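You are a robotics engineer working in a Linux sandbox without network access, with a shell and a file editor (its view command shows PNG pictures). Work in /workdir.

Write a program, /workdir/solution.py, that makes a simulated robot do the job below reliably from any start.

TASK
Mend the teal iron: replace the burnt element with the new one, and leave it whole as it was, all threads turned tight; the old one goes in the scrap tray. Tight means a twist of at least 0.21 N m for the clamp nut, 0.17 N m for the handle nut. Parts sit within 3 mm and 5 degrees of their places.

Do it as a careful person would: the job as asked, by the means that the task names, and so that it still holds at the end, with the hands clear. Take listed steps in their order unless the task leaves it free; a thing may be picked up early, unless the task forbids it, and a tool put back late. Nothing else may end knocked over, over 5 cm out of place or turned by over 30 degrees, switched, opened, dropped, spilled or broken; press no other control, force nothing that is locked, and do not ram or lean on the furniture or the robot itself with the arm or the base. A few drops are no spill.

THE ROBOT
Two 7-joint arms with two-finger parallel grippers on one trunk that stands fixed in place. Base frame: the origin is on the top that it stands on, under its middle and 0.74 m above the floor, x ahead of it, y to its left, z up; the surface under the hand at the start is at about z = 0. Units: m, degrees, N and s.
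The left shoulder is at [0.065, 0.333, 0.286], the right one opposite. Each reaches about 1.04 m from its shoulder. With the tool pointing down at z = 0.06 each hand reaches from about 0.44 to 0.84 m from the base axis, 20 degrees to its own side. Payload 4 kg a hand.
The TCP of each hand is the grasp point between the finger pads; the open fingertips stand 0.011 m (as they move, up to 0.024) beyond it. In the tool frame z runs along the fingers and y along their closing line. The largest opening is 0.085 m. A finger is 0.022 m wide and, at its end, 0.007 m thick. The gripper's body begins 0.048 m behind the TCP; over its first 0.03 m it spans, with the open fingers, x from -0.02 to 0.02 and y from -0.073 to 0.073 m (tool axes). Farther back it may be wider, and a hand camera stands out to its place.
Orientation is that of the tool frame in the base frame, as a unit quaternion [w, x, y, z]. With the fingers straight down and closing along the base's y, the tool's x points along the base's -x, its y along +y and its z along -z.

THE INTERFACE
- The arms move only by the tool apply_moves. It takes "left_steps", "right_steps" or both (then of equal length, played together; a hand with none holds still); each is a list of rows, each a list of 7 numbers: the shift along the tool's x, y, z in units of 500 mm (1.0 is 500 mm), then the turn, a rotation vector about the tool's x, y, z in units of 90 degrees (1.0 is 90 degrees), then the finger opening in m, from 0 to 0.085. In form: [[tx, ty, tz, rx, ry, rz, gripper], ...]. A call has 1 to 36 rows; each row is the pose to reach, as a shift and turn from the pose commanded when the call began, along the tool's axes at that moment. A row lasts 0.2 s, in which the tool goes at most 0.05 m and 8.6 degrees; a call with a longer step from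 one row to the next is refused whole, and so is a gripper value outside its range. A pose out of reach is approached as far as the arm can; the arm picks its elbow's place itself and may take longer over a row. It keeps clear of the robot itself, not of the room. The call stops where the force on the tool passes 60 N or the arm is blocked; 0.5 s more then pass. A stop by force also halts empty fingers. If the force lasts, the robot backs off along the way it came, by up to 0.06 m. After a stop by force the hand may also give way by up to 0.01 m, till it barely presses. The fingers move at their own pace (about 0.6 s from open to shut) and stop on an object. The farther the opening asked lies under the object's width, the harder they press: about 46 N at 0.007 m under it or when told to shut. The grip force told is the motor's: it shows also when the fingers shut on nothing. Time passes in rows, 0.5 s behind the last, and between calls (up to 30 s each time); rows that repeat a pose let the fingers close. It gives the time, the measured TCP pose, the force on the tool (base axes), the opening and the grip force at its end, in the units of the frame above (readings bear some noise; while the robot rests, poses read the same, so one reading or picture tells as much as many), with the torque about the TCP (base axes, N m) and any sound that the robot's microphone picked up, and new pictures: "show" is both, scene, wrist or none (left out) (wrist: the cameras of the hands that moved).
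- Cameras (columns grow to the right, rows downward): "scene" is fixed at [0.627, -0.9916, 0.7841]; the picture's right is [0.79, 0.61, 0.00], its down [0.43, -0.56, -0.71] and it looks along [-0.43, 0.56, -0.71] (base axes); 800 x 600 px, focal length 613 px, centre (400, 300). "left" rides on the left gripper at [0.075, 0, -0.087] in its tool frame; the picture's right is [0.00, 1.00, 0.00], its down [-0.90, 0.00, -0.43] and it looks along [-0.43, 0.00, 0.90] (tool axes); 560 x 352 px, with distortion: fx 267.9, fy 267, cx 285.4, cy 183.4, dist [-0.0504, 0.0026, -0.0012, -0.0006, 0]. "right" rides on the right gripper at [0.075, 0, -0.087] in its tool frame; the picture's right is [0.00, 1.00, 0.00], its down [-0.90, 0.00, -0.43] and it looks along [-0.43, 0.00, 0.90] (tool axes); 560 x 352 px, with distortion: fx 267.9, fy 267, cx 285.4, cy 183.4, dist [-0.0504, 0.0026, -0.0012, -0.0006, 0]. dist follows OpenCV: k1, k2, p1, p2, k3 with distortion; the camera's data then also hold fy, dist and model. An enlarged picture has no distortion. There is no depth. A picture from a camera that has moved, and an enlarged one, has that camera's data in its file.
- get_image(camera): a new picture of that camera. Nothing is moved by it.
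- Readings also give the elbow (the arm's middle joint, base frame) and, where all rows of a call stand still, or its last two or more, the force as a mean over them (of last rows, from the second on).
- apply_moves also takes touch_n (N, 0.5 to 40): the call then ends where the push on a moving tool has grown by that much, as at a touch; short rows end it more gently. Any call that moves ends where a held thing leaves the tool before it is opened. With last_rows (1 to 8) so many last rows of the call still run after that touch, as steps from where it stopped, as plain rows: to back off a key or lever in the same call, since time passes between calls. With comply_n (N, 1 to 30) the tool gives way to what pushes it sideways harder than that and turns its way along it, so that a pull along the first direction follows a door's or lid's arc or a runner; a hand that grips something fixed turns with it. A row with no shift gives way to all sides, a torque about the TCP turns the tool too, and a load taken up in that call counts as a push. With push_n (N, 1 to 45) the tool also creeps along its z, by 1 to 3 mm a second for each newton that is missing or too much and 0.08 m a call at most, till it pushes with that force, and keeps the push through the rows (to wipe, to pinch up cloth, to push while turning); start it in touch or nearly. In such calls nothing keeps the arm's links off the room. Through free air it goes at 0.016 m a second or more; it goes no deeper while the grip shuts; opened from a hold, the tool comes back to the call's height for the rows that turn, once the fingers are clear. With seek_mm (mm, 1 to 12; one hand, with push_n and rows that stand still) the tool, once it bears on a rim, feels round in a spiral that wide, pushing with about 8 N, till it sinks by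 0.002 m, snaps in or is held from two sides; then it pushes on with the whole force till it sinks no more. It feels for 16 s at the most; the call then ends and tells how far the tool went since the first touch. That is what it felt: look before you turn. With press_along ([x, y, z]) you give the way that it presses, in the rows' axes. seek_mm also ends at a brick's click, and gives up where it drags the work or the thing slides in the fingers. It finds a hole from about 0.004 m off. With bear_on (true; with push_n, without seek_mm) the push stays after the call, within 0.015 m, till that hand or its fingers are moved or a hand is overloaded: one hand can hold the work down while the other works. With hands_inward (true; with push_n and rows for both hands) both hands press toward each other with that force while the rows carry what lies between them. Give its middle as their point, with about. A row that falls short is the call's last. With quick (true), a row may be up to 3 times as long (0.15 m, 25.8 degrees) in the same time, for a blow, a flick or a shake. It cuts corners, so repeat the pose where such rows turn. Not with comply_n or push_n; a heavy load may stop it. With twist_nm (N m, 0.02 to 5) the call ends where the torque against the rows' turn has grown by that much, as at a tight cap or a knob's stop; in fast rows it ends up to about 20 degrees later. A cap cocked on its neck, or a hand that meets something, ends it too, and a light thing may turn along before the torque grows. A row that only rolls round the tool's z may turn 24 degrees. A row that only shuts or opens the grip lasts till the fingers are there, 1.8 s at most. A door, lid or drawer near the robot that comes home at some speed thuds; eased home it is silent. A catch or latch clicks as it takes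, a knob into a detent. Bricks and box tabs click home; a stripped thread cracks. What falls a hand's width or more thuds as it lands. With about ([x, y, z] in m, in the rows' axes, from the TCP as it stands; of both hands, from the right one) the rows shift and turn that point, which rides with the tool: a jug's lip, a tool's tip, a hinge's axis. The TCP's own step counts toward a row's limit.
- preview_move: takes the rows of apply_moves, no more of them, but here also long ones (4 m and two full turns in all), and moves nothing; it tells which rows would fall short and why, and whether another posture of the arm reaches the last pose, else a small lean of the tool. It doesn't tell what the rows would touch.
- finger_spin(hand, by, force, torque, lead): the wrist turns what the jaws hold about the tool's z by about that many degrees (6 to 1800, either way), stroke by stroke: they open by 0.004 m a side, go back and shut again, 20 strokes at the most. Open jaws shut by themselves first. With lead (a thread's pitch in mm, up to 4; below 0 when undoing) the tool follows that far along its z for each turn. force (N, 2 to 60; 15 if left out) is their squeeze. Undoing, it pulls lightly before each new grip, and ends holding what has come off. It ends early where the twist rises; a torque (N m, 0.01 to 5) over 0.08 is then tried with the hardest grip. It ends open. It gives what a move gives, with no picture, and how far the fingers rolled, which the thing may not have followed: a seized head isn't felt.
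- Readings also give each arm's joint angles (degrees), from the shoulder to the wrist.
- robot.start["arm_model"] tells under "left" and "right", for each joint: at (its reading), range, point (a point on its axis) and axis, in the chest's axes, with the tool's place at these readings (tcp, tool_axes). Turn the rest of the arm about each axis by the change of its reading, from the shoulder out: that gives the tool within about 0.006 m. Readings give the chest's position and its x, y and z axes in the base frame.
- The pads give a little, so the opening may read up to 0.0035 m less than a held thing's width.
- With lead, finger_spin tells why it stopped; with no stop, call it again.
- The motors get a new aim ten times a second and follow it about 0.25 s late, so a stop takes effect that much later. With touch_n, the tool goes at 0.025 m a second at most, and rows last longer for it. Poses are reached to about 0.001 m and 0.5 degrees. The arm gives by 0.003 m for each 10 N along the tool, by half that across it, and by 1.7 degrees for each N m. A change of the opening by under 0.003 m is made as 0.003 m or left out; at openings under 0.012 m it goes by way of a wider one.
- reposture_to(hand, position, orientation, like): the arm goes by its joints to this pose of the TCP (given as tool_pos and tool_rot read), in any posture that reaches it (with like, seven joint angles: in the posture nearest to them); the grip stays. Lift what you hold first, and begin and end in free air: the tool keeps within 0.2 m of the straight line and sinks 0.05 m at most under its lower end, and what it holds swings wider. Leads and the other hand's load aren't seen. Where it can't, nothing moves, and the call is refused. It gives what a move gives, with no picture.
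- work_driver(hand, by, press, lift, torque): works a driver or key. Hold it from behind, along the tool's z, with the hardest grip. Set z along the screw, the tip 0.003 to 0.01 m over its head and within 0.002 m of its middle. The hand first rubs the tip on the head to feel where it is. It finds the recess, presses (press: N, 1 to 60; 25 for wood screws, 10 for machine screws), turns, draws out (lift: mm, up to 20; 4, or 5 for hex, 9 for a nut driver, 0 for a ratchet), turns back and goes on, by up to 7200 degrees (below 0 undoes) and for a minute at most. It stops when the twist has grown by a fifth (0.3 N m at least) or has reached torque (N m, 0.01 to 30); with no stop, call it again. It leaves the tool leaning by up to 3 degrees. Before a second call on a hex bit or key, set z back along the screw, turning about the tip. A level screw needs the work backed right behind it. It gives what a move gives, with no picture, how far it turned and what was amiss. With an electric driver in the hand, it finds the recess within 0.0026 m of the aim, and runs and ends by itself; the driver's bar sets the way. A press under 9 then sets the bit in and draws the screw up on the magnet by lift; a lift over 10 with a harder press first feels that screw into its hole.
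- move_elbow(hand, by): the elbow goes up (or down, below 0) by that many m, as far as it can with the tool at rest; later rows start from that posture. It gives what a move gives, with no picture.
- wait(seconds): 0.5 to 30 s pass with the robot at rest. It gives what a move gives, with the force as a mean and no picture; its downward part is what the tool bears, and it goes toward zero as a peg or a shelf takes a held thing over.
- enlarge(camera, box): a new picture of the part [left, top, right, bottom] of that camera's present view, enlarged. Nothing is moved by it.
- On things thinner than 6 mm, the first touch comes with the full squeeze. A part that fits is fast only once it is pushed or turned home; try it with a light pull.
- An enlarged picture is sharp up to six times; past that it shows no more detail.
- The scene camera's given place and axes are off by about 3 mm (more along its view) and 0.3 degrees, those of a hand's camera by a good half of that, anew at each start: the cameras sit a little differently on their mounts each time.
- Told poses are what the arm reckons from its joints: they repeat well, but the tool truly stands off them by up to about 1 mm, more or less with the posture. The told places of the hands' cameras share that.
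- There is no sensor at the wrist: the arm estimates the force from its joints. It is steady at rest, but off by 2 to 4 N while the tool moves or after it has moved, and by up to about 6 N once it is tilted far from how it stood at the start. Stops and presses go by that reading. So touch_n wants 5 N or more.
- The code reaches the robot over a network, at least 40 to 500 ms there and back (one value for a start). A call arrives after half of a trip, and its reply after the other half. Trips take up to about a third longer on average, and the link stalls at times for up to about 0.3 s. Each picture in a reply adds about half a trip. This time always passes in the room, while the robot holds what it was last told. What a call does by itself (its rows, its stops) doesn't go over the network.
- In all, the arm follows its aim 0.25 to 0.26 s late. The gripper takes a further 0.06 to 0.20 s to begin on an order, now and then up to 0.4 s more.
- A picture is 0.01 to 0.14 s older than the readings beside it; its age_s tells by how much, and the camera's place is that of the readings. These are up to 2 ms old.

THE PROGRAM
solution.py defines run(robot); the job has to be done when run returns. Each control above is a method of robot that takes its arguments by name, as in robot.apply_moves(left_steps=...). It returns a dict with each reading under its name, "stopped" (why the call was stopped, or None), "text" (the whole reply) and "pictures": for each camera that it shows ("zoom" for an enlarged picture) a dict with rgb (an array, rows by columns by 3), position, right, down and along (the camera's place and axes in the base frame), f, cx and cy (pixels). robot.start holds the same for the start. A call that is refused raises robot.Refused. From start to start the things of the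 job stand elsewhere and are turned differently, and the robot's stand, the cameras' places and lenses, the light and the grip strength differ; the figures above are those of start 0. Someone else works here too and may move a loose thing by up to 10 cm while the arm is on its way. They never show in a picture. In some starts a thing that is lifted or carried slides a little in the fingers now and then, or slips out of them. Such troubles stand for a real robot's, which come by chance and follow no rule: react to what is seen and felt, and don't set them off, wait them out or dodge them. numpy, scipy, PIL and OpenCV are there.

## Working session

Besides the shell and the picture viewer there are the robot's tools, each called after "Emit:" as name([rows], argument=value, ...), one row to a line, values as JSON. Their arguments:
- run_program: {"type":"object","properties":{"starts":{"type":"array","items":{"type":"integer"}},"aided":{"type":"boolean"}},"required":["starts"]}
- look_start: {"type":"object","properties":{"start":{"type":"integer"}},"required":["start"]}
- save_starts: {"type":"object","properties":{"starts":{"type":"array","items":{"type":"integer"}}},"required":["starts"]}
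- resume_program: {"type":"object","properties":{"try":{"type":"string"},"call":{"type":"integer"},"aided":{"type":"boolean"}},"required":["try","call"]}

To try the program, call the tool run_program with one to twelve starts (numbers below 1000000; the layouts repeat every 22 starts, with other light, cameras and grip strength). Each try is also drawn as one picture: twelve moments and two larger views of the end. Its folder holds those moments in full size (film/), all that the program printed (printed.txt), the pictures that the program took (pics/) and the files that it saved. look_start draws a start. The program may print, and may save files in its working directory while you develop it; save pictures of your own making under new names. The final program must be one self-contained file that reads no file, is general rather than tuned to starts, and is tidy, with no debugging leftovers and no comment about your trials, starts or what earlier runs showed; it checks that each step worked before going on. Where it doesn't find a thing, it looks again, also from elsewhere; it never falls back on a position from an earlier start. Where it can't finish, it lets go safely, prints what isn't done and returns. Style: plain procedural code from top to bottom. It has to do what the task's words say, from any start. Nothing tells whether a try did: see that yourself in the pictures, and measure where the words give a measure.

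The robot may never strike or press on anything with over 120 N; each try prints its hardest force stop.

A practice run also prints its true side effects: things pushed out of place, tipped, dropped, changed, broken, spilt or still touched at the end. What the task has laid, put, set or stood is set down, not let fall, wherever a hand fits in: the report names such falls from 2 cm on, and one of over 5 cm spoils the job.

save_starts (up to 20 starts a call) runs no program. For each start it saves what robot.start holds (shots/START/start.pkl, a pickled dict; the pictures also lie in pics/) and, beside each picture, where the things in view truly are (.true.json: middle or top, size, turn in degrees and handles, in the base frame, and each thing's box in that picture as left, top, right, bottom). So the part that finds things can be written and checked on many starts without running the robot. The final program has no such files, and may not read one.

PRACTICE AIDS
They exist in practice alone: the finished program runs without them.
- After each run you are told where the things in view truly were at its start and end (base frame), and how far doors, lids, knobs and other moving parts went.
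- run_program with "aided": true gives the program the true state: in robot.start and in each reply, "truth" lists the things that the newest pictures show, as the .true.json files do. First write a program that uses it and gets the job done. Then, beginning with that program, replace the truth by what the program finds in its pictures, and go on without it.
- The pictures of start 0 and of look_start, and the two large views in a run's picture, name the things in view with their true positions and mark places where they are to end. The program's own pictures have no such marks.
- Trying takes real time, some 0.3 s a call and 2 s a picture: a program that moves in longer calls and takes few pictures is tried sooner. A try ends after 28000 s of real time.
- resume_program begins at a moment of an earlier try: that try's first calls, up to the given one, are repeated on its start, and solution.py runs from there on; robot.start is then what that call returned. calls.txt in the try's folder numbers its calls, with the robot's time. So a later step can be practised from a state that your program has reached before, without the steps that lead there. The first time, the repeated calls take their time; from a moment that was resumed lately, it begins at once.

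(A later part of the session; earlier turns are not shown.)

View /workdir/runs/003_start4/pics/001_zoom.png

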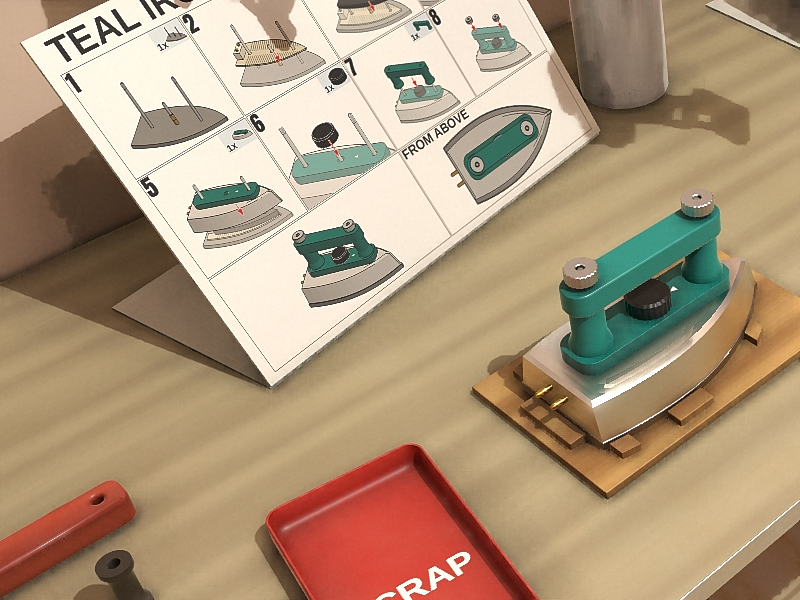

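View /workdir/runs/003_start4/pics/002_zoom.png

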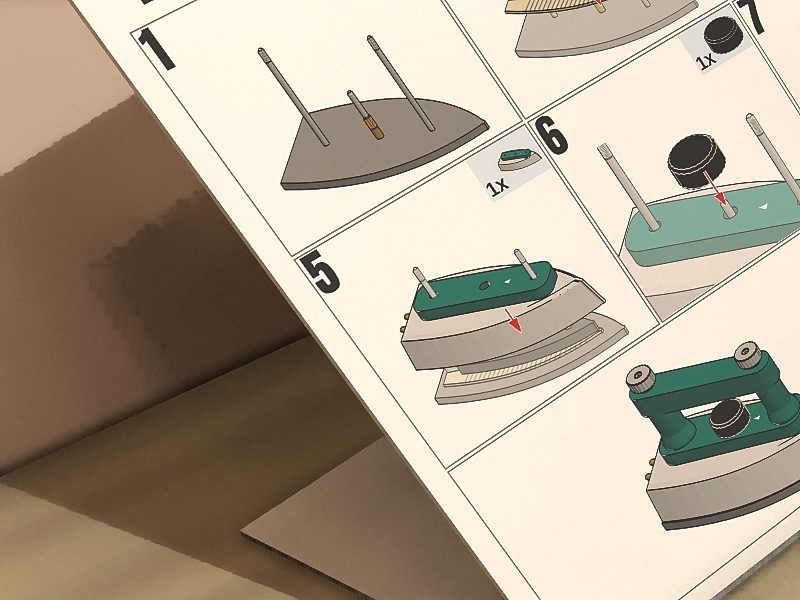

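View /workdir/runs/003_start4/pics/003_zoom.png

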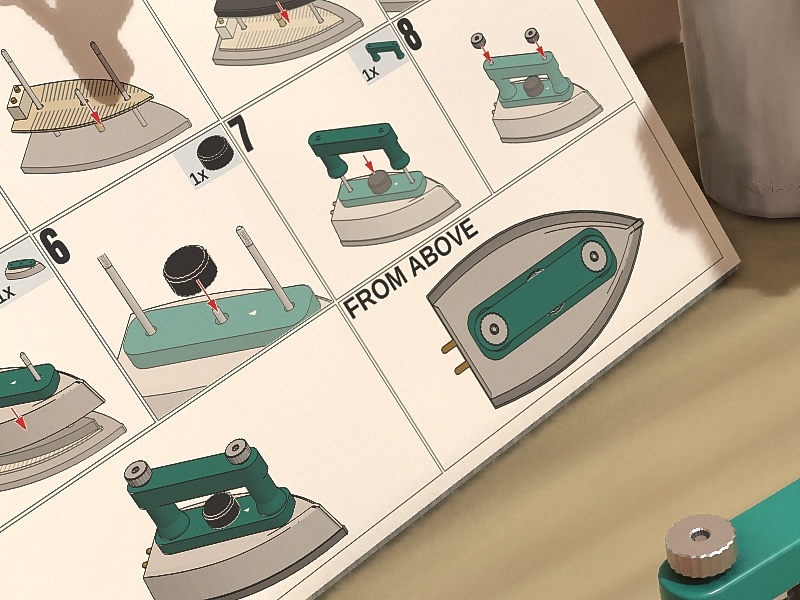

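View /workdir/runs/003_start4/pics/006_zoom.png

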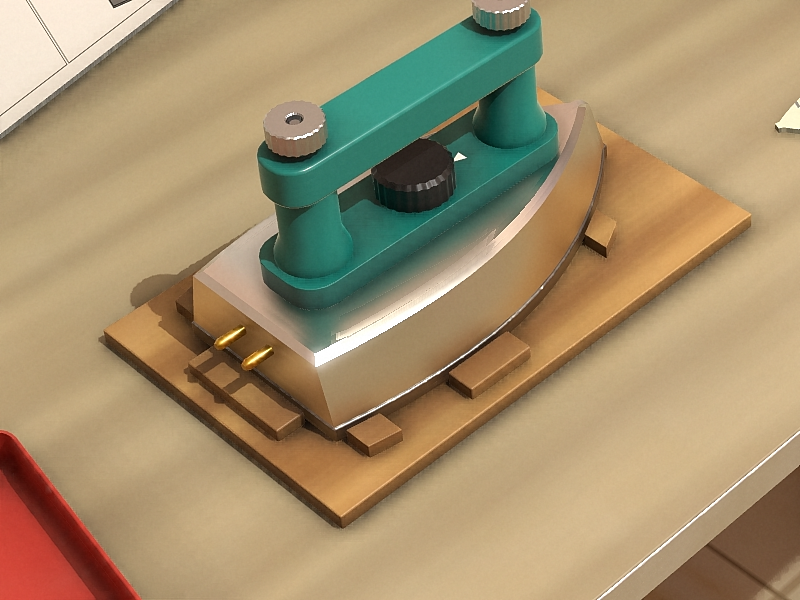

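View /workdir/runs/003_start4/film.png

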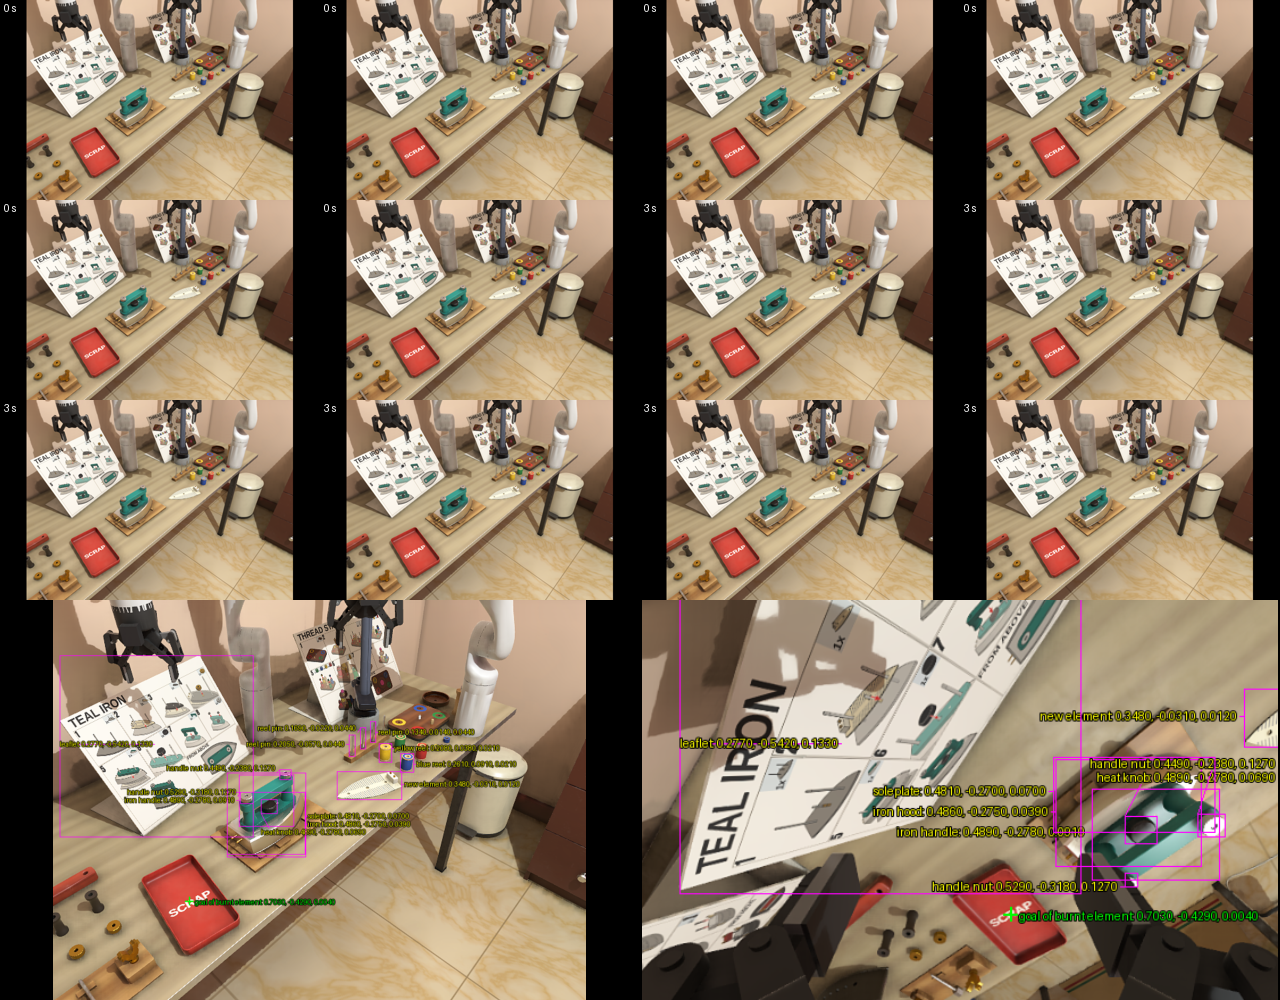

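```bash
cd /workdir; python3 -c "
import pickle,json,glob
for i in range(22):
    T={}
    for c in ['scene','left','right']:
        for t in json.load(open(f'shots/{i}/pics/000_{c}.true.json'))['things']:
            if 'centre' in t: T[(t['name'],tuple(t['centre']))]=t
    print(i, ' | '.join(f\"{t['name']} {t['centre']}\" for t in T.values() if t['name'] in ('handle nut','heat knob','blue reel','cockerel latch')))
"
cat > solution.py <<'E'
def run(robot):
    for box in ([140,110,273,210],[210,80,343,180],[240,130,373,230],[0,0,200,150],[300,0,500,150],[420,200,553,300]):
        r=robot.enlarge(camera='scene',box=box)
    print(r['truth'])
E
```

```text
0 heat knob [0.15, -0.542, 0.069] | handle nut [0.15, -0.599, 0.127] | handle nut [0.15, -0.485, 0.127] | blue reel [0.25, -0.12, 0.021]
1 heat knob [0.489, -0.278, 0.069] | handle nut [0.529, -0.318, 0.127] | handle nut [0.449, -0.238, 0.127] | blue reel [0.261, 0.091, 0.021]
2 heat knob [0.2, -0.342, 0.069] | handle nut [0.2, -0.399, 0.127] | handle nut [0.2, -0.285, 0.127] | cockerel latch [0.29, -0.74, 0.037] | blue reel [0.3, 0.08, 0.021]
3 heat knob [0.489, -0.277, 0.069] | handle nut [0.53, -0.317, 0.127] | handle nut [0.449, -0.237, 0.127] | blue reel [0.262, 0.092, 0.021]
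4 heat knob [0.489, -0.278, 0.069] | handle nut [0.529, -0.318, 0.127] | handle nut [0.449, -0.238, 0.127] | blue reel [0.261, 0.091, 0.021]
5 heat knob [0.489, -0.278, 0.069] | handle nut [0.529, -0.318, 0.127] | handle nut [0.449, -0.238, 0.127] | blue reel [0.261, 0.091, 0.021]
6 heat knob [0.15, -0.542, 0.069] | handle nut [0.15, -0.599, 0.127] | handle nut [0.15, -0.485, 0.127] | cockerel latch [0.24, -0.94, 0.037]
7 heat knob [0.489, -0.277, 0.069] | handle nut [0.53, -0.317, 0.127] | handle nut [0.449, -0.237, 0.127] | blue reel [0.262, 0.092, 0.021]
8 heat knob [0.2, -0.342, 0.069] | handle nut [0.2, -0.399, 0.127] | handle nut [0.2, -0.285, 0.127] | blue reel [0.3, 0.08, 0.021]
9 heat knob [0.2, -0.342, 0.069] | handle nut [0.2, -0.399, 0.127] | handle nut [0.2, -0.285, 0.127] | cockerel latch [0.29, -0.74, 0.037] | blue reel [0.3, 0.08, 0.021]
10 heat knob [0.15, -0.542, 0.069] | handle nut [0.15, -0.599, 0.127] | handle nut [0.15, -0.485, 0.127] | blue reel [0.25, -0.12, 0.021] | cockerel latch [0.24, -0.94, 0.037]
11 heat knob [0.489, -0.278, 0.069] | handle nut [0.529, -0.318, 0.127] | handle nut [0.449, -0.238, 0.127]
12 heat knob [0.2, -0.292, 0.069] | handle nut [0.2, -0.349, 0.127] | handle nut [0.2, -0.235, 0.127] | cockerel latch [0.29, -0.69, 0.037]
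13 heat knob [0.15, -0.542, 0.069] | handle nut [0.15, -0.599, 0.127] | handle nut [0.15, -0.485, 0.127] | blue reel [0.25, -0.12, 0.021]
14 heat knob [0.489, -0.277, 0.069] | handle nut [0.53, -0.317, 0.127] | handle nut [0.449, -0.237, 0.127]
15 heat knob [0.15, -0.542, 0.069] | handle nut [0.15, -0.599, 0.127] | handle nut [0.15, -0.485, 0.127] | blue reel [0.25, -0.12, 0.021] | cockerel latch [0.24, -0.94, 0.037]
16 heat knob [0.15, -0.542, 0.069] | handle nut [0.15, -0.599, 0.127] | handle nut [0.15, -0.485, 0.127] | blue reel [0.25, -0.12, 0.021] | cockerel latch [0.24, -0.94, 0.037]
17 heat knob [0.15, -0.542, 0.069] | handle nut [0.15, -0.599, 0.127] | handle nut [0.15, -0.485, 0.127] | cockerel latch [0.24, -0.94, 0.037] | blue reel [0.25, -0.12, 0.021]
18 heat knob [0.2, -0.242, 0.069] | handle nut [0.2, -0.299, 0.127] | handle nut [0.2, -0.185, 0.127] | cockerel latch [0.29, -0.64, 0.037]
19 heat knob [0.2, -0.292, 0.069] | handle nut [0.2, -0.349, 0.127] | handle nut [0.2, -0.235, 0.127] | cockerel latch [0.29, -0.69, 0.037] | blue reel [0.3, 0.13, 0.021]
20 heat knob [0.2, -0.292, 0.069] | handle nut [0.2, -0.349, 0.127] | handle nut [0.2, -0.235, 0.127] | cockerel latch [0.29, -0.69, 0.037] | blue reel [0.3, 0.13, 0.021]
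21 heat knob [0.489, -0.278, 0.069] | handle nut [0.529, -0.318, 0.127] | handle nut [0.449, -0.238, 0.127] | blue reel [0.261, 0.091, 0.021]
```

Emit:
run_program(starts=[3], aided=true)

```text
start 3: the program ran to its end; ended at 1 s after 6 calls; force stops 0; side effects: none; picture: runs/004_start3/film.png
truly, at the start (base frame, m): new element middle [0.363, -0.026, 0.012], turned -77.0 degrees; iron hood middle [0.487, -0.274, 0.039], turned 135.0 degrees; iron handle middle [0.489, -0.277, 0.091], turned 135.0 degrees; heat knob middle [0.489, -0.277, 0.069], turned 135.0 degrees; handle nut middle [0.53, -0.317, 0.127], turned 135.0 degrees; handle nut middle [0.449, -0.237, 0.127], turned 135.0 degrees; scrap tray top [0.682, -0.426, 0.004], turned 145.0 degrees; leaflet middle [0.383, -0.53, 0.133], turned 144.0 degrees; soleplate middle [0.481, -0.269, 0.07], turned 135.0 degrees; blue reel middle [0.262, 0.092, 0.021], turned -45.0 degrees; scrap tray middle [0.682, -0.426, 0.011], turned 145.0 degrees; reel pin middle [0.205, -0.056, 0.044], turned -45.0 degrees; grip pillar middle [0.707, -0.608, 0.023], turned -45.0 degrees; yellow reel middle [0.209, 0.039, 0.021], turned -45.0 degrees; wooden grip middle [0.672, -0.693, 0.012], turned 135.0 degrees; reel pin middle [0.17, -0.021, 0.044], turned -45.0 degrees
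truly, at the end (base frame, m): new element middle [0.363, -0.026, 0.012], turned -77.0 degrees; iron hood middle [0.487, -0.274, 0.039], turned 135.0 degrees; iron handle middle [0.489, -0.277, 0.091], turned 135.0 degrees; heat knob middle [0.489, -0.277, 0.069], turned 135.0 degrees; handle nut middle [0.53, -0.317, 0.127], turned 135.0 degrees; handle nut middle [0.449, -0.237, 0.127], turned 135.0 degrees; scrap tray top [0.682, -0.426, 0.004], turned 145.0 degrees; leaflet middle [0.383, -0.53, 0.133], turned 144.0 degrees; soleplate middle [0.481, -0.269, 0.07], turned 135.0 degrees; blue reel middle [0.262, 0.092, 0.021], turned -45.0 degrees; scrap tray middle [0.682, -0.426, 0.011], turned 145.0 degrees; reel pin middle [0.205, -0.056, 0.044], turned -45.0 degrees; grip pillar middle [0.707, -0.608, 0.023], turned -45.0 degrees; yellow reel middle [0.209, 0.039, 0.021], turned -45.0 degrees; wooden grip middle [0.672, -0.693, 0.012], turned 135.0 degrees; reel pin middle [0.17, -0.021, 0.044], turned -45.0 degrees
[{'name': 'new element', 'centre': [0.363, -0.026, 0.012], 'size': [0.175, 0.081, 0.023], 'yaw': -77.0, 'tilt': 0, 'foot_top_z': [0.0, 0.023]}, {'name': 'iron hood', 'centre': [0.487, -0.274, 0.039], 'size': [0.22, 0.109, 0.046], 'yaw': 135.0, 'tilt': 0, 'foot_top_z': [0.016, 0.062]}, {'name': 'iron handle', 'centre': [0.489, -0.277, 0.091], 'size': [0.148, 0.029, 0.058], 'yaw': 135.0, 'tilt': 0, 'foot_top_z': [0.062, 0.12]}, {'name': 'heat knob', 'centre': [0.489, -0.277, 0.069], 'size': [0.036, 0.036, 0.014], 'yaw': 135.0, 'tilt': 0, 'foot_top_z': [0.062, 0.076]}, {'name': 'handle nut', 'centre': [0.53, -0.317, 0.127], 'size': [0.025, 0.025, 0.014], 'yaw': 135.0, 'tilt': 0, 'foot_top_z': [0.12, 0.134]}, {'name': 'handle nut', 'centre': [0.449, -0.237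, 0.127], 'size': [0.025, 0.025, 0.014], 'yaw': 135.0, 'tilt': 0, 'foot_top_z': [0.12, 0.134]}, {'name': 'scrap tray', 'top': [0.682, -0.426, 0.004], 'size': [0.109, 0.209], 'yaw': 145.0}, {'name': 'leaflet', 'centre': [0.383, -0.53, 0.133], 'size': [0.42, 0.193, 0.265], 'yaw': 144.0, 'tilt': 0, 'foot_top_z': [0.0, 0.265]}, {'name': 'soleplate', 'centre': [0.481, -0.269, 0.07], 'size': [0.209, 0.112, 0.124], 'yaw': 135.0, 'tilt': 0, 'foot_top_z': [0.008, 0.132]}, {'name': 'blue reel', 'centre': [0.262, 0.092, 0.021], 'size': [0.032, 0.032, 0.042], 'yaw': -45.0, 'tilt': 0, 'foot_top_z': [0.0, 0.042]}, {'name': 'scrap tray', 'centre': [0.682, -0.426, 0.011], 'size': [0.115, 0.215, 0.022], 'yaw': 145.0, 'tilt': 0, 'foot_top_z': [0.0, 0.022]}, {'name': 'reel pin', 'centre': [0.205, -0.056, 0.044], 'size': [0.016, 0.016, 0.076], 'yaw': -45.0, 'tilt': 0, 'foot_top_z': [0.006, 0.082]}, {'name': 'grip pillar', 'centre': [0.707, -0.608, 0.023], 'size': [0.022, 0.022, 0.045], 'yaw': -45.0, 'tilt': 0, 'foot_top_z': [0.0, 0.045]}, {'name': 'yellow reel', 'centre': [0.209, 0.039, 0.021], 'size': [0.032, 0.032, 0.042], 'yaw': -45.0, 'tilt': 0, 'foot_top_z': [0.0, 0.042]}, {'name': 'wooden grip', 'centre': [0.672, -0.693, 0.012], 'size': [0.146, 0.028, 0.024], 'yaw': 135.0, 'tilt': 0, 'foot_top_z': [0.0, 0.024]}, {'name': 'reel pin', 'centre': [0.17, -0.021, 0.044], 'size': [0.016, 0.016, 0.076], 'yaw': -45.0, 'tilt': 0, 'foot_top_z': [0.006, 0.082]}]
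```

```bash
cd /workdir; cat > mont.py <<'E'
import sys
from PIL import Image, ImageDraw
out=sys.argv[1]; n=int(sys.argv[2]); w=int(sys.argv[3]); fs=sys.argv[4:]
ims=[Image.open(f).convert('RGB') for f in fs]
h=max(int(w*i.height/i.width) for i in ims)
W=Image.new('RGB',(n*w,h*((len(ims)+n-1)//n)))
for j,i in enumerate(ims):
    W.paste(i.resize((w,int(w*i.height/i.width)),Image.LANCZOS),((j%n)*w,(j//n)*h))
    ImageDraw.Draw(W).text(((j%n)*w+3,(j//n)*h+3),fs[j].split('/')[-1],fill=(255,0,255))
W.save(out)
E
python3 mont.py pics/m.png 2 800 runs/004_start3/pics/00[1-6]_zoom.png
```

```text
(no output)
```

View /workdir/pics/m.png

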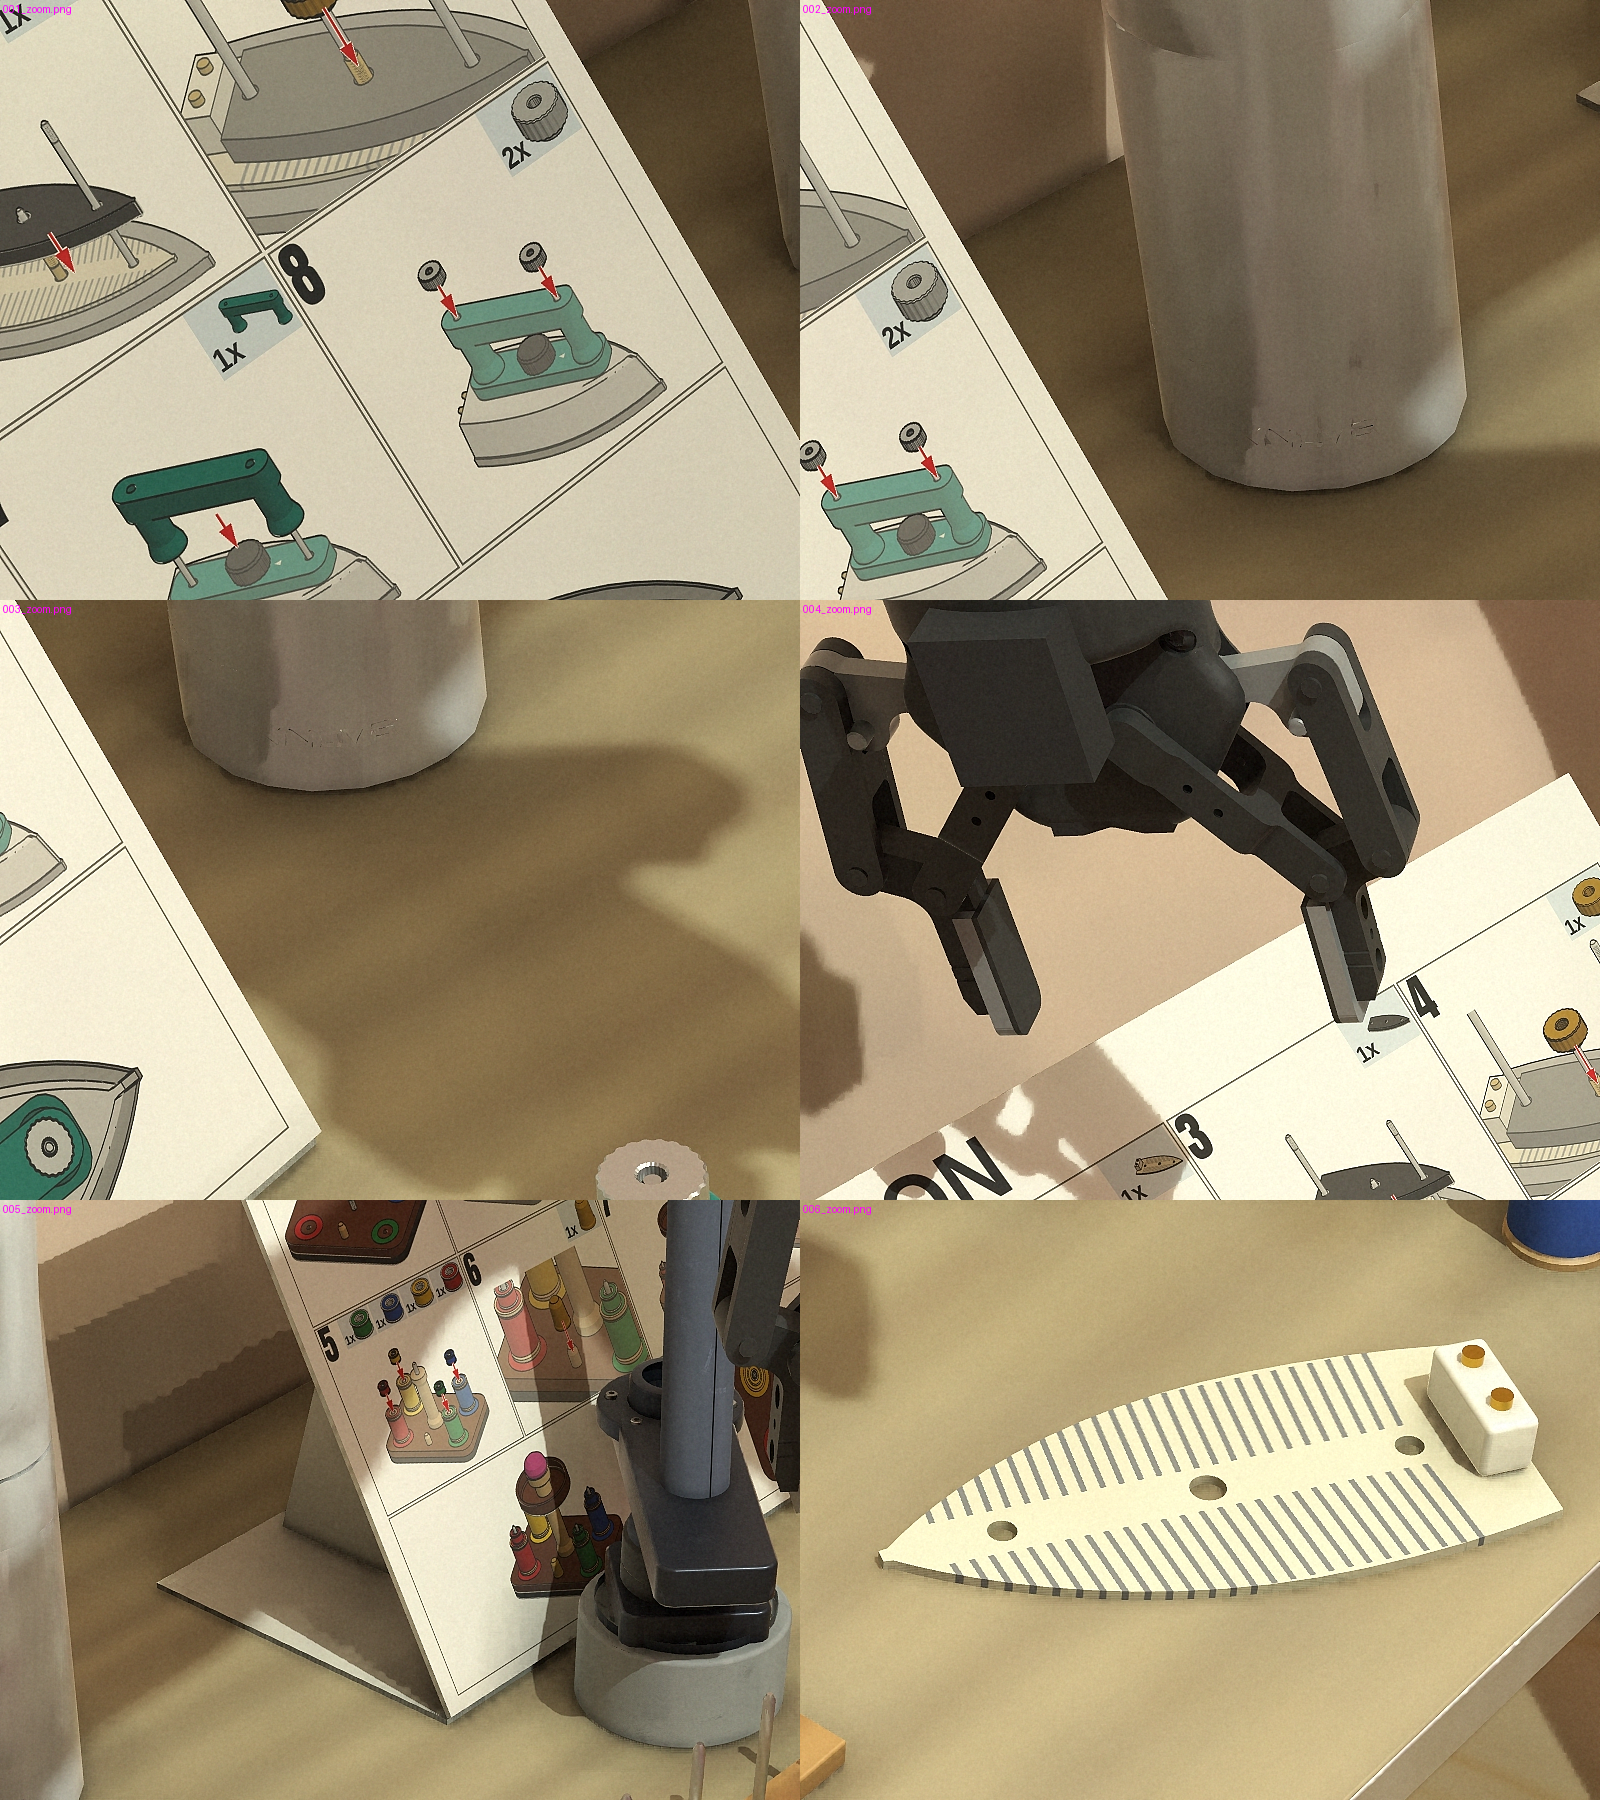

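```bash
cd /workdir; cat > kin.py <<'E'
import numpy as np, pickle
from scipy.spatial.transform import Rotation as Rot
def model(s,h):
    m=s['arm_model'][h]; C=np.array(s['chest axes']).T; c=np.array(s['chest position'])
    return dict(at=np.radians(m['at']),rng=np.radians(m['range']),P=np.array(m['point'])@C.T+c,A=np.array(m['axis'])@C.T,tcp=C@np.array(m['tcp'])+c,R=C@np.array(m['tool_axes']).T)
def fk(M,q):
    R=np.eye(3);t=np.zeros(3);P=[];A=[]
    for i in range(7):
        p=R@M['P'][i]+t;a=R@M['A'][i];a/=np.linalg.norm(a);P.append(p);A.append(a)
        Q=Rot.from_rotvec(a*(q[i]-M['at'][i])).as_matrix()
        R=Q@R;t=Q@(t-p)+p
    return R@M['tcp']+t,R@M['R'],np.array(P),np.array(A)
def ik(M,p,R,q0,n=200):
    q=q0.copy()
    for _ in range(n):
        x,Q,P,A=fk(M,q)
        e=np.r_[p-x,0.3*Rot.from_matrix(R@Q.T).as_rotvec()]
        if np.linalg.norm(e)<1e-5:break
        J=np.r_[np.cross(A,x-P).T,0.3*A.T]
        for k in range(2):
            d=J.T@np.linalg.solve(J@J.T+1e-5*np.eye(6),e)
            bad=((q<=M['rng'][:,0]+1e-6)&(d<0))|((q>=M['rng'][:,1]-1e-6)&(d>0))
            J[:,bad]=0
        d*=min(1,0.2/np.abs(d).max())
        q=np.clip(q+d,M['rng'][:,0],M['rng'][:,1])
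    return q,np.linalg.norm(e)
if __name__=='__main__':
    s=pickle.load(open('shots/0/start.pkl','rb'))
    for h in ('left','right'):
        M=model(s,h)
        x,R,P,A=fk(M,np.zeros(7));print(h,np.round(P,4),np.round(A,3),x,np.round(R,3),sep='\n')
    D=np.diag([-1.,1,-1])
    for nm,c,yaw in (('A',(0.15,-0.542),90),('B',(0.489,-0.278),135),('C',(0.2,-0.342),90),('D',(0.2,-0.292),90),('E',(0.2,-0.242),90)):
        u=np.array([np.cos(np.radians(yaw)),np.sin(np.radians(yaw))])
        for pn,d,z in (('rear nut',-0.057,0.145),('front nut',0.057,0.145),('rear nut up',-0.057,0.19),('clamp',0,0.052),('knob',0,0.087),('hi',0,0.2)):
            p=np.r_[c+u*d,z];o=[]
            for h in ('left','right'):
                M=model(s,h);q,e=ik(M,p,D,M['at'])
                w=p+[0,0,0.3095]-M['P'][1]
                o.append(f'{h} e={e*1000:5.1f} d={np.linalg.norm(w):.3f} {np.round(np.degrees(q)).astype(int)}')
            print(nm,pn.ljust(12),*o)
E
python3 kin.py
```

```text
left
[[0.06   0.33   0.1573]
 [0.06   0.3353 0.2856]
 [0.0599 0.3418 0.496 ]
 [0.06   0.3353 0.7063]
 [0.06   0.329  0.9148]
 [0.0599 0.3288 1.0207]
 [0.0598 0.3287 1.1882]]
[[ 0.  0. -1.]
 [ 0.  1.  0.]
 [ 0.  0.  1.]
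 [ 0.  1.  0.]
 [ 0.  0.  1.]
 [ 0.  1. -0.]
 [-0.  0.  1.]]
[0.05977233 0.32872323 1.330199  ]
[[-1. -0. -0.]
 [ 0. -1.  0.]
 [-0.  0.  1.]]
right
[[ 0.0598 -0.33    0.1573]
 [ 0.0598 -0.3353  0.2856]
 [ 0.0598 -0.3418  0.496 ]
 [ 0.0598 -0.3353  0.7064]
 [ 0.0598 -0.329   0.9149]
 [ 0.0598 -0.3288  1.0208]
 [ 0.0597 -0.3287  1.1883]]
[[ 0.  0.  1.]
 [ 0.  1.  0.]
 [ 0.  0. -1.]
 [ 0.  1.  0.]
 [ 0.  0. -1.]
 [ 0.  1.  0.]
 [ 0. -0. -1.]]
[ 0.05970282 -0.32874585  1.33033642]
[[-1. -0. -0.]
 [ 0. -1.  0.]
 [-0.  0.  1.]]
A rear nut     left e=148.6 d=0.951 [  87   80  138    2 -137   82   95] right e=  0.0 d=0.331 [ -73   12   -1  129    0   39 -109]
A front nut    left e= 71.0 d=0.840 [  86   78  138    2 -137   94   95] right e=  0.0 d=0.248 [ -71   -1  -11  144    0   37 -119]
A rear nut up  left e=155.0 d=0.960 [  87   77  138    2 -137   84   95] right e=  0.0 d=0.356 [ -74    6   -2  124    0   49 -109]
A clamp        left e=100.6 d=0.882 [  86   85  138    2 -138   83   95] right e=  0.0 d=0.244 [ -71   24   -4  145    9   11 -122]
A knob         left e=103.2 d=0.886 [  86   83  138    2 -137   85   95] right e=  0.0 d=0.257 [ -69   16   -2  143    2   21 -115]
A hi           left e=118.4 d=0.907 [  86   75  138    2 -137   90   95] right e=  0.0 d=0.322 [ -73   -2   -5  131    0   51 -112]
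B rear nut     left e= 57.7 d=0.818 [  56   78  138    2 -137   96  125] right e=  0.0 d=0.504 [   8   31   11   96   -7   53 -175]
B front nut    left e=  0.0 d=0.708 [ 58  63  10  32  -9  86 127] right e=  0.0 d=0.439 [  37   26   32  110  -18   49 -175]
B rear nut up  left e= 65.3 d=0.828 [  56   74  138    2 -137   98  125] right e=  0.0 d=0.521 [  10   28   13   92   -7   60 -175]
B clamp        left e=  8.7 d=0.748 [  57   84  138    2 -138   96  124] right e=  0.0 d=0.444 [  15   37   12  109  -13   35 -175]
B knob         left e= 11.8 d=0.752 [  57   81  138    2 -138   98  124] right e=  0.0 d=0.451 [  17   34   15  107  -13   41 -175]
B hi           left e= 29.4 d=0.777 [  57   73  138    2 -137  105  124] right e=  0.0 d=0.492 [  26   24   27   99  -12   60 -175]
C rear nut     left e= 18.1 d=0.763 [  81   77  138    2 -137  102  100] right e=  4.5 d=0.233 [-115  -16  -69  145  -22   44 -117]
C front nut    left e=  0.0 d=0.655 [ 80  52   8  56  -6  73 106] right e=  9.7 d=0.228 [ -71  -20  -66  145  -24   47 -156]
C rear nut up  left e= 26.2 d=0.774 [  81   74  138    2 -137  104  100] right e=  0.0 d=0.268 [ -67  -14  -31  140   -9   52 -138]
C clamp        left e=  0.0 d=0.693 [ 81  66   8  41  -8  73 105] right e= 66.9 d=0.164 [-129  -49  -91  145  -60   56  -93]
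C knob         left e=  0.0 d=0.697 [ 80  64   8  39  -7  77 105] right e= 51.0 d=0.183 [-122  -32  -89  145  -46   47 -109]
C hi           left e=  0.0 d=0.724 [ 80  62   8  22  -7  96 104] right e=  0.0 d=0.267 [ -69  -24  -40  140  -17   60 -139]
D rear nut     left e=  0.0 d=0.715 [ 80  64   8  28  -7  88 104] right e= 12.9 d=0.224 [ -97  -21  -64  145  -25   49 -128]
D front nut    left e=  0.0 d=0.608 [ 80  45   7  70  -6  66 108] right e=  0.0 d=0.243 [ -83  -52  -58  144  -44   75 -128]
D rear nut up  left e=  0.0 d=0.727 [ 79  65   8  19  -8  96 103] right e=  0.0 d=0.259 [ -69  -21  -40  142  -16   56 -140]
D clamp        left e=  0.0 d=0.644 [ 80  58   7  59  -7  63 107] right e= 62.1 d=0.169 [-109  -50  -90  145  -61   57 -112]
D knob         left e=  0.0 d=0.649 [ 80  56   8  58  -7  67 107] right e= 57.0 d=0.187 [-102  -40  -81  145  -51   55 -119]
D hi           left e=  0.0 d=0.677 [ 80  51   8  47  -6  82 106] right e=  0.0 d=0.270 [ -72  -34  -46  140  -26   68 -139]
E rear nut     left e=  0.0 d=0.668 [ 80  54   8  51  -6  76 106] right e= 11.7 d=0.225 [ -76  -21  -65  145  -25   48 -149]
E front nut    left e=  0.0 d=0.561 [ 79  39   7  82  -5  60 109] right e=  0.0 d=0.266 [ -83  -68  -53  140  -48   94 -129]
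E rear nut up  left e=  0.0 d=0.681 [ 80  52   8  46  -6  82 106] right e=  0.0 d=0.261 [ -72  -31  -48  141  -25   63 -140]
E clamp        left e=  0.0 d=0.596 [ 80  52   7  73  -7  55 109] right e= 43.9 d=0.186 [ -95  -63  -81  145  -64   72 -121]
E knob         left e=  0.0 d=0.601 [ 80  49   7  72  -6  59 108] right e= 35.9 d=0.203 [ -89  -46  -81  145  -55   60 -131]
E hi           left e=  0.0 d=0.632 [ 80  43   7  63  -5  75 107] right e=  0.0 d=0.281 [ -74  -45  -50  137  -34   78 -138]
```

```bash
cd /workdir; mkdir -p dev; cat > dev/lib.py <<'E'
import numpy as np, pickle, time
from scipy.spatial.transform import Rotation as Rot
np.set_printoptions(precision=4,suppress=True,linewidth=200)
S={}
def init(robot):
    S['robot']=robot; S['r']=dict(robot.start); S['grip']={h:robot.start.get(h+'_gripper_width',0.085) for h in ('left','right')}
    for h in S['grip']:
        w=S['grip'][h]
        S['grip'][h]=min(0.085,w) if robot.start.get(h+'_grasp_force',0)<3 else 0.0
    S['truth']={}
    note(robot.start)
def note(r):
    S['r'].update({k:v for k,v in r.items()})
    return r
def call(name,quiet=False,**k):
    try:
        r=note(getattr(S['robot'],name)(**k))
    except S['robot'].Refused as e:
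        print('REFUSED',name,e); return None
    if not quiet:
        ks={a:b for a,b in k.items() if 'steps' not in a}
        h=k.get('hand') or ('left' if 'left_steps' in k else 'right')
        extra=[l for l in r['text'].split('\n') if not l.startswith(('left_','right_','time','chest'))]
        if name not in('enlarge','get_image'):
            R=S['r']
            print(f"[{R['time']:.1f}] {name} {ks} pos {R[h+'_tool_pos']} F {R[h+'_wrist_force']} T {R[h+'_ft_torque']} w {R[h+'_gripper_width']} g {R[h+'_grasp_force']} q {R[h+'_joint angles']} stop {r['stopped']} {extra}")
    return r
def pose(h):
    w,x,y,z=S['r'][h+'_tool_rot']
    return np.array(S['r'][h+'_tool_pos']),Rot.from_quat([x,y,z,w]).as_matrix()
def Rz(a): return Rot.from_euler('z',a,degrees=True).as_matrix()
def Ry(a): return Rot.from_euler('y',a,degrees=True).as_matrix()
def Rx(a): return Rot.from_euler('x',a,degrees=True).as_matrix()
def down(yaw,lean=0,side=0):
    """tool x (camera side) points along yaw"""
    return Rz(yaw)@np.diag([1.,-1,-1])@Ry(lean)@Rx(side)
def rows_to(p0,R0,way,grip,step=0.04,turn=8):
    rows=[];pa,Ra=p0,R0
    for p,R in way:
        rv=Rot.from_matrix(Ra.T@R).as_rotvec()
        n=int(max(1,np.ceil(np.linalg.norm(p-pa)/step),np.ceil(np.degrees(np.linalg.norm(rv))/turn)))
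        for i in range(1,n+1):
            rows.append((pa+(p-pa)*i/n,Ra@Rot.from_rotvec(rv*i/n).as_matrix()))
        pa,Ra=p,R
    return rows
def enc(p0,R0,rows,g):
    return [[*(R0.T@(p-p0)/0.5),*(np.degrees(Rot.from_matrix(R0.T@R).as_rotvec())/90),g] for p,R in rows]
def go(h,*way,grip=None,step=0.04,turn=8,hold=0,**k):
    if grip is not None: S['grip'][h]=grip
    p0,R0=pose(h)
    way=[(np.array(p,float),R) for p,R in way]
    rows=rows_to(p0,R0,way,grip,step,turn); rows+=[rows[-1]]*hold
    while rows:
        n=min(len(rows),36)
        while Rot.from_matrix(R0.T@rows[n-1][1]).magnitude()>2.9 or any(Rot.from_matrix(R0.T@x[1]).magnitude()>2.9 for x in rows[:n]): n-=1
        r=call('apply_moves',**{h+'_steps':[[float(v) for v in x] for x in enc(p0,R0,rows[:n],S['grip'][h])]},**k)
        if r is None or r['stopped']: return r
        p0,R0=rows[n-1]; rows=rows[n:]
    return r
def shift(h,d,**k):
    p,R=pose(h); return go(h,(p+np.array(d),R),**k)
def grip(h,g,n=1,**k):
    S['grip'][h]=g
    return call('apply_moves',**{h+'_steps':[[0,0,0,0,0,0,g]]*n},**k)
def truth(names=None,cam='scene'):
    r=call('get_image',camera=cam)
    T=[t for t in r.get('truth',[]) if 'centre' in t]
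    for t in T:
        if names and any(n in t['name'] for n in names): print('   truth',t)
    return T
def campose(h):
    p,R=pose(h)
    return p+R@np.array([0.075,0,-0.087]),R@np.array([[0,1,0],[-0.903,0,-0.43],[-0.43,0,0.903]]).T
def zoom(cam,P,half):
    if cam=='scene':
        c=S.get('scene')
        if c is None: c=S['scene']=call('get_image',camera='scene')['pictures']['scene']
        o=c['position'];A=np.array([c['right'],c['down'],c['along']]).T;f,cx,cy=c['f'],c['cx'],c['cy'];W,H=800,600
    else:
        o,A=campose(cam);f,cx,cy=268,283,180;W,H=560,352
    v=A.T@(np.array(P)-o);u=cx+f*v[0]/v[2];w=cy+f*v[1]/v[2]
    hw=max(W/12,f*half/v[2]);hh=hw*H/W
    u=np.clip(u,hw,W-hw);w=np.clip(w,hh,H-hh)
    return call('enlarge',camera=cam,box=[int(u-hw),int(w-hh),int(u+hw),int(w+hh)])
def view(h,P,yaw,dist,lean=0,**k):
    """put the camera so that it looks at P from dist"""
    R=down(yaw,lean); al=R@np.array([-0.43,0,0.903])
    p=np.array(P)-al*dist-R@np.array([0.075,0,-0.087])
    return go(h,(p,R),**k)
E
cat > mk.sh <<'E'
#!/bin/sh
cat /workdir/dev/lib.py - > /workdir/solution.py
E
chmod +x mk.sh
./mk.sh <<'E'
def run(robot):
    init(robot); h='right'
    c=np.array([0.4893,-0.2772,0]); u=np.array([-1,1,0])/2**.5; Z=np.array([0,0,1.])
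    go('left',((0.35,0.3,0.35),down(180)))
    view(h,c+Z*0.1,180,0.25,25,show='wrist')
    zoom(h,c+Z*0.1,0.13)
    zoom(h,c+Z*0.134-u*0.057,0.03)
    P=c-u*0.057
    go(h,(P+Z*0.19,down(180)),grip=0.04,show='wrist')
    go(h,(P+Z*0.19,down(180)))
    zoom(h,P+Z*0.134,0.03)
    go(h,(P+Z*0.1465,down(180)),step=0.02,touch_n=8)
    zoom('scene',P+Z*0.16,0.1)
    for i in range(4):
        r=call('finger_spin',hand=h,by=-180,force=20,lead=-1.0)
        truth(['nut','sole'])
    zoom('scene',P+Z*0.13,0.05)
    zoom(h,P+Z*0.134,0.03)
E
```

```text
(no output)
```

Emit:
run_program(starts=[3], aided=true)

```text
start 3: the program ran to its end; ended at 76 s after 20 calls; force stops 0; side effects: none; picture: runs/005_start3/film.png
truly, at the start (base frame, m): new element middle [0.363, -0.026, 0.012], turned -77.0 degrees; iron hood middle [0.487, -0.274, 0.039], turned 135.0 degrees; iron handle middle [0.489, -0.277, 0.091], turned 135.0 degrees; heat knob middle [0.489, -0.277, 0.069], turned 135.0 degrees; handle nut middle [0.53, -0.317, 0.127], turned 135.0 degrees; handle nut middle [0.449, -0.237, 0.127], turned 135.0 degrees; scrap tray top [0.682, -0.426, 0.004], turned 145.0 degrees; leaflet middle [0.383, -0.53, 0.133], turned 144.0 degrees; soleplate middle [0.481, -0.269, 0.07], turned 135.0 degrees; blue reel middle [0.262, 0.092, 0.021], turned -45.0 degrees; scrap tray middle [0.682, -0.426, 0.011], turned 145.0 degrees; reel pin middle [0.205, -0.056, 0.044], turned -45.0 degrees; grip pillar middle [0.707, -0.608, 0.023], turned -45.0 degrees; yellow reel middle [0.209, 0.039, 0.021], turned -45.0 degrees; wooden grip middle [0.672, -0.693, 0.012], turned 135.0 degrees; reel pin middle [0.17, -0.021, 0.044], turned -45.0 degrees
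truly, at the end (base frame, m): new element middle [0.363, -0.026, 0.012], turned -77.0 degrees; iron hood middle [0.487, -0.274, 0.039], turned 135.0 degrees; iron handle middle [0.489, -0.277, 0.091], turned 135.0 degrees; heat knob middle [0.489, -0.277, 0.069], turned 135.0 degrees; handle nut middle [0.53, -0.317, 0.129], turned 135.0 degrees; handle nut middle [0.449, -0.237, 0.127], turned 135.0 degrees; scrap tray top [0.682, -0.426, 0.004], turned 145.0 degrees; soleplate middle [0.481, -0.269, 0.07], turned 135.0 degrees; scrap tray middle [0.682, -0.426, 0.011], turned 145.0 degrees; leaflet middle [0.383, -0.53, 0.133], turned 144.0 degrees; brass nut middle [0.757, -0.558, 0.007], turned -45.0 degrees; grip pillar middle [0.707, -0.608, 0.023], turned -45.0 degrees; cockerel latch middle [0.835, -0.495, 0.037], turned 135.0 degrees; red reel middle [0.209, 0.145, 0.021], turned -45.0 degrees; blue reel middle [0.262, 0.092, 0.021], turned -45.0 degrees; yellow bobbin middle [0.166, 0.202, 0.006], turned -45.0 degrees
0.5294, -0.3174, 0.1476] F [0.7, 0.8, 0.6] T [-0.18, 0.16, -0.04] w 0.036 g 0.1 q [-30.8, 43.5, -54.7, 94.2, 38.9, 63.4, 145.3] stop None ['fingers rolled: -180.0', 'strokes: 2']
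   truth {'name': 'handle nut', 'centre': [0.53, -0.317, 0.128], 'size': [0.025, 0.025, 0.014], 'yaw': 135.0, 'tilt': 0, 'foot_top_z': [0.121, 0.135]}
   truth {'name': 'handle nut', 'centre': [0.449, -0.237, 0.127], 'size': [0.025, 0.025, 0.014], 'yaw': 135.0, 'tilt': 0, 'foot_top_z': [0.12, 0.134]}
   truth {'name': 'soleplate', 'centre': [0.481, -0.269, 0.07], 'size': [0.209, 0.112, 0.124], 'yaw': 135.0, 'tilt': 0, 'foot_top_z': [0.008, 0.132]}
   truth {'name': 'brass nut', 'centre': [0.757, -0.558, 0.007], 'size': [0.025, 0.025, 0.014], 'yaw': -45.0, 'tilt': 0, 'foot_top_z': [0.0, 0.014]}
[54.9] finger_spin {'hand': 'right', 'by': -180, 'force': 20, 'lead': -1.0} pos [0.5292, -0.3171, 0.1481] F [0.8, 0.3, 1.8] T [0.0, 0.16, 0.19] w 0.036 g 0.0 q [-30.2, 42.6, -53.2, 94.3, 37.6, 62.6, 146.4] stop None ['fingers rolled: -180.0', 'strokes: 2']
   truth {'name': 'handle nut', 'centre': [0.53, -0.317, 0.128], 'size': [0.025, 0.025, 0.014], 'yaw': -45.0, 'tilt': 0, 'foot_top_z': [0.121, 0.135]}
   truth {'name': 'handle nut', 'centre': [0.449, -0.237, 0.127], 'size': [0.025, 0.025, 0.014], 'yaw': 135.0, 'tilt': 0, 'foot_top_z': [0.12, 0.134]}
   truth {'name': 'soleplate', 'centre': [0.481, -0.269, 0.07], 'size': [0.209, 0.112, 0.124], 'yaw': 135.0, 'tilt': 0, 'foot_top_z': [0.008, 0.132]}
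   truth {'name': 'brass nut', 'centre': [0.757, -0.558, 0.007], 'size': [0.025, 0.025, 0.014], 'yaw': -45.0, 'tilt': 0, 'foot_top_z': [0.0, 0.014]}
[75.8] finger_spin {'hand': 'right', 'by': -180, 'force': 20, 'lead': -1.0} pos [0.5296, -0.317, 0.1485] F [0.6, -0.1, -0.9] T [-0.02, 0.14, -0.01] w 0.036 g 0.1 q [-29.5, 42.2, -51.9, 94.1, 36.6, 62.4, 147.2] stop None ['fingers rolled: -180.0', 'strokes: 2']
   truth {'name': 'handle nut', 'centre': [0.53, -0.317, 0.129], 'size': [0.025, 0.025, 0.014], 'yaw': 135.0, 'tilt': 0, 'foot_top_z': [0.122, 0.136]}
   truth {'name': 'handle nut', 'centre': [0.449, -0.237, 0.127], 'size': [0.025, 0.025, 0.014], 'yaw': 135.0, 'tilt': 0, 'foot_top_z': [0.12, 0.134]}
   truth {'name': 'soleplate', 'centre': [0.481, -0.269, 0.07], 'size': [0.209, 0.112, 0.124], 'yaw': 135.0, 'tilt': 0, 'foot_top_z': [0.008, 0.132]}
   truth {'name': 'brass nut', 'centre': [0.757, -0.558, 0.007], 'size': [0.025, 0.025, 0.014], 'yaw': -45.0, 'tilt': 0, 'foot_top_z': [0.0, 0.014]}
```

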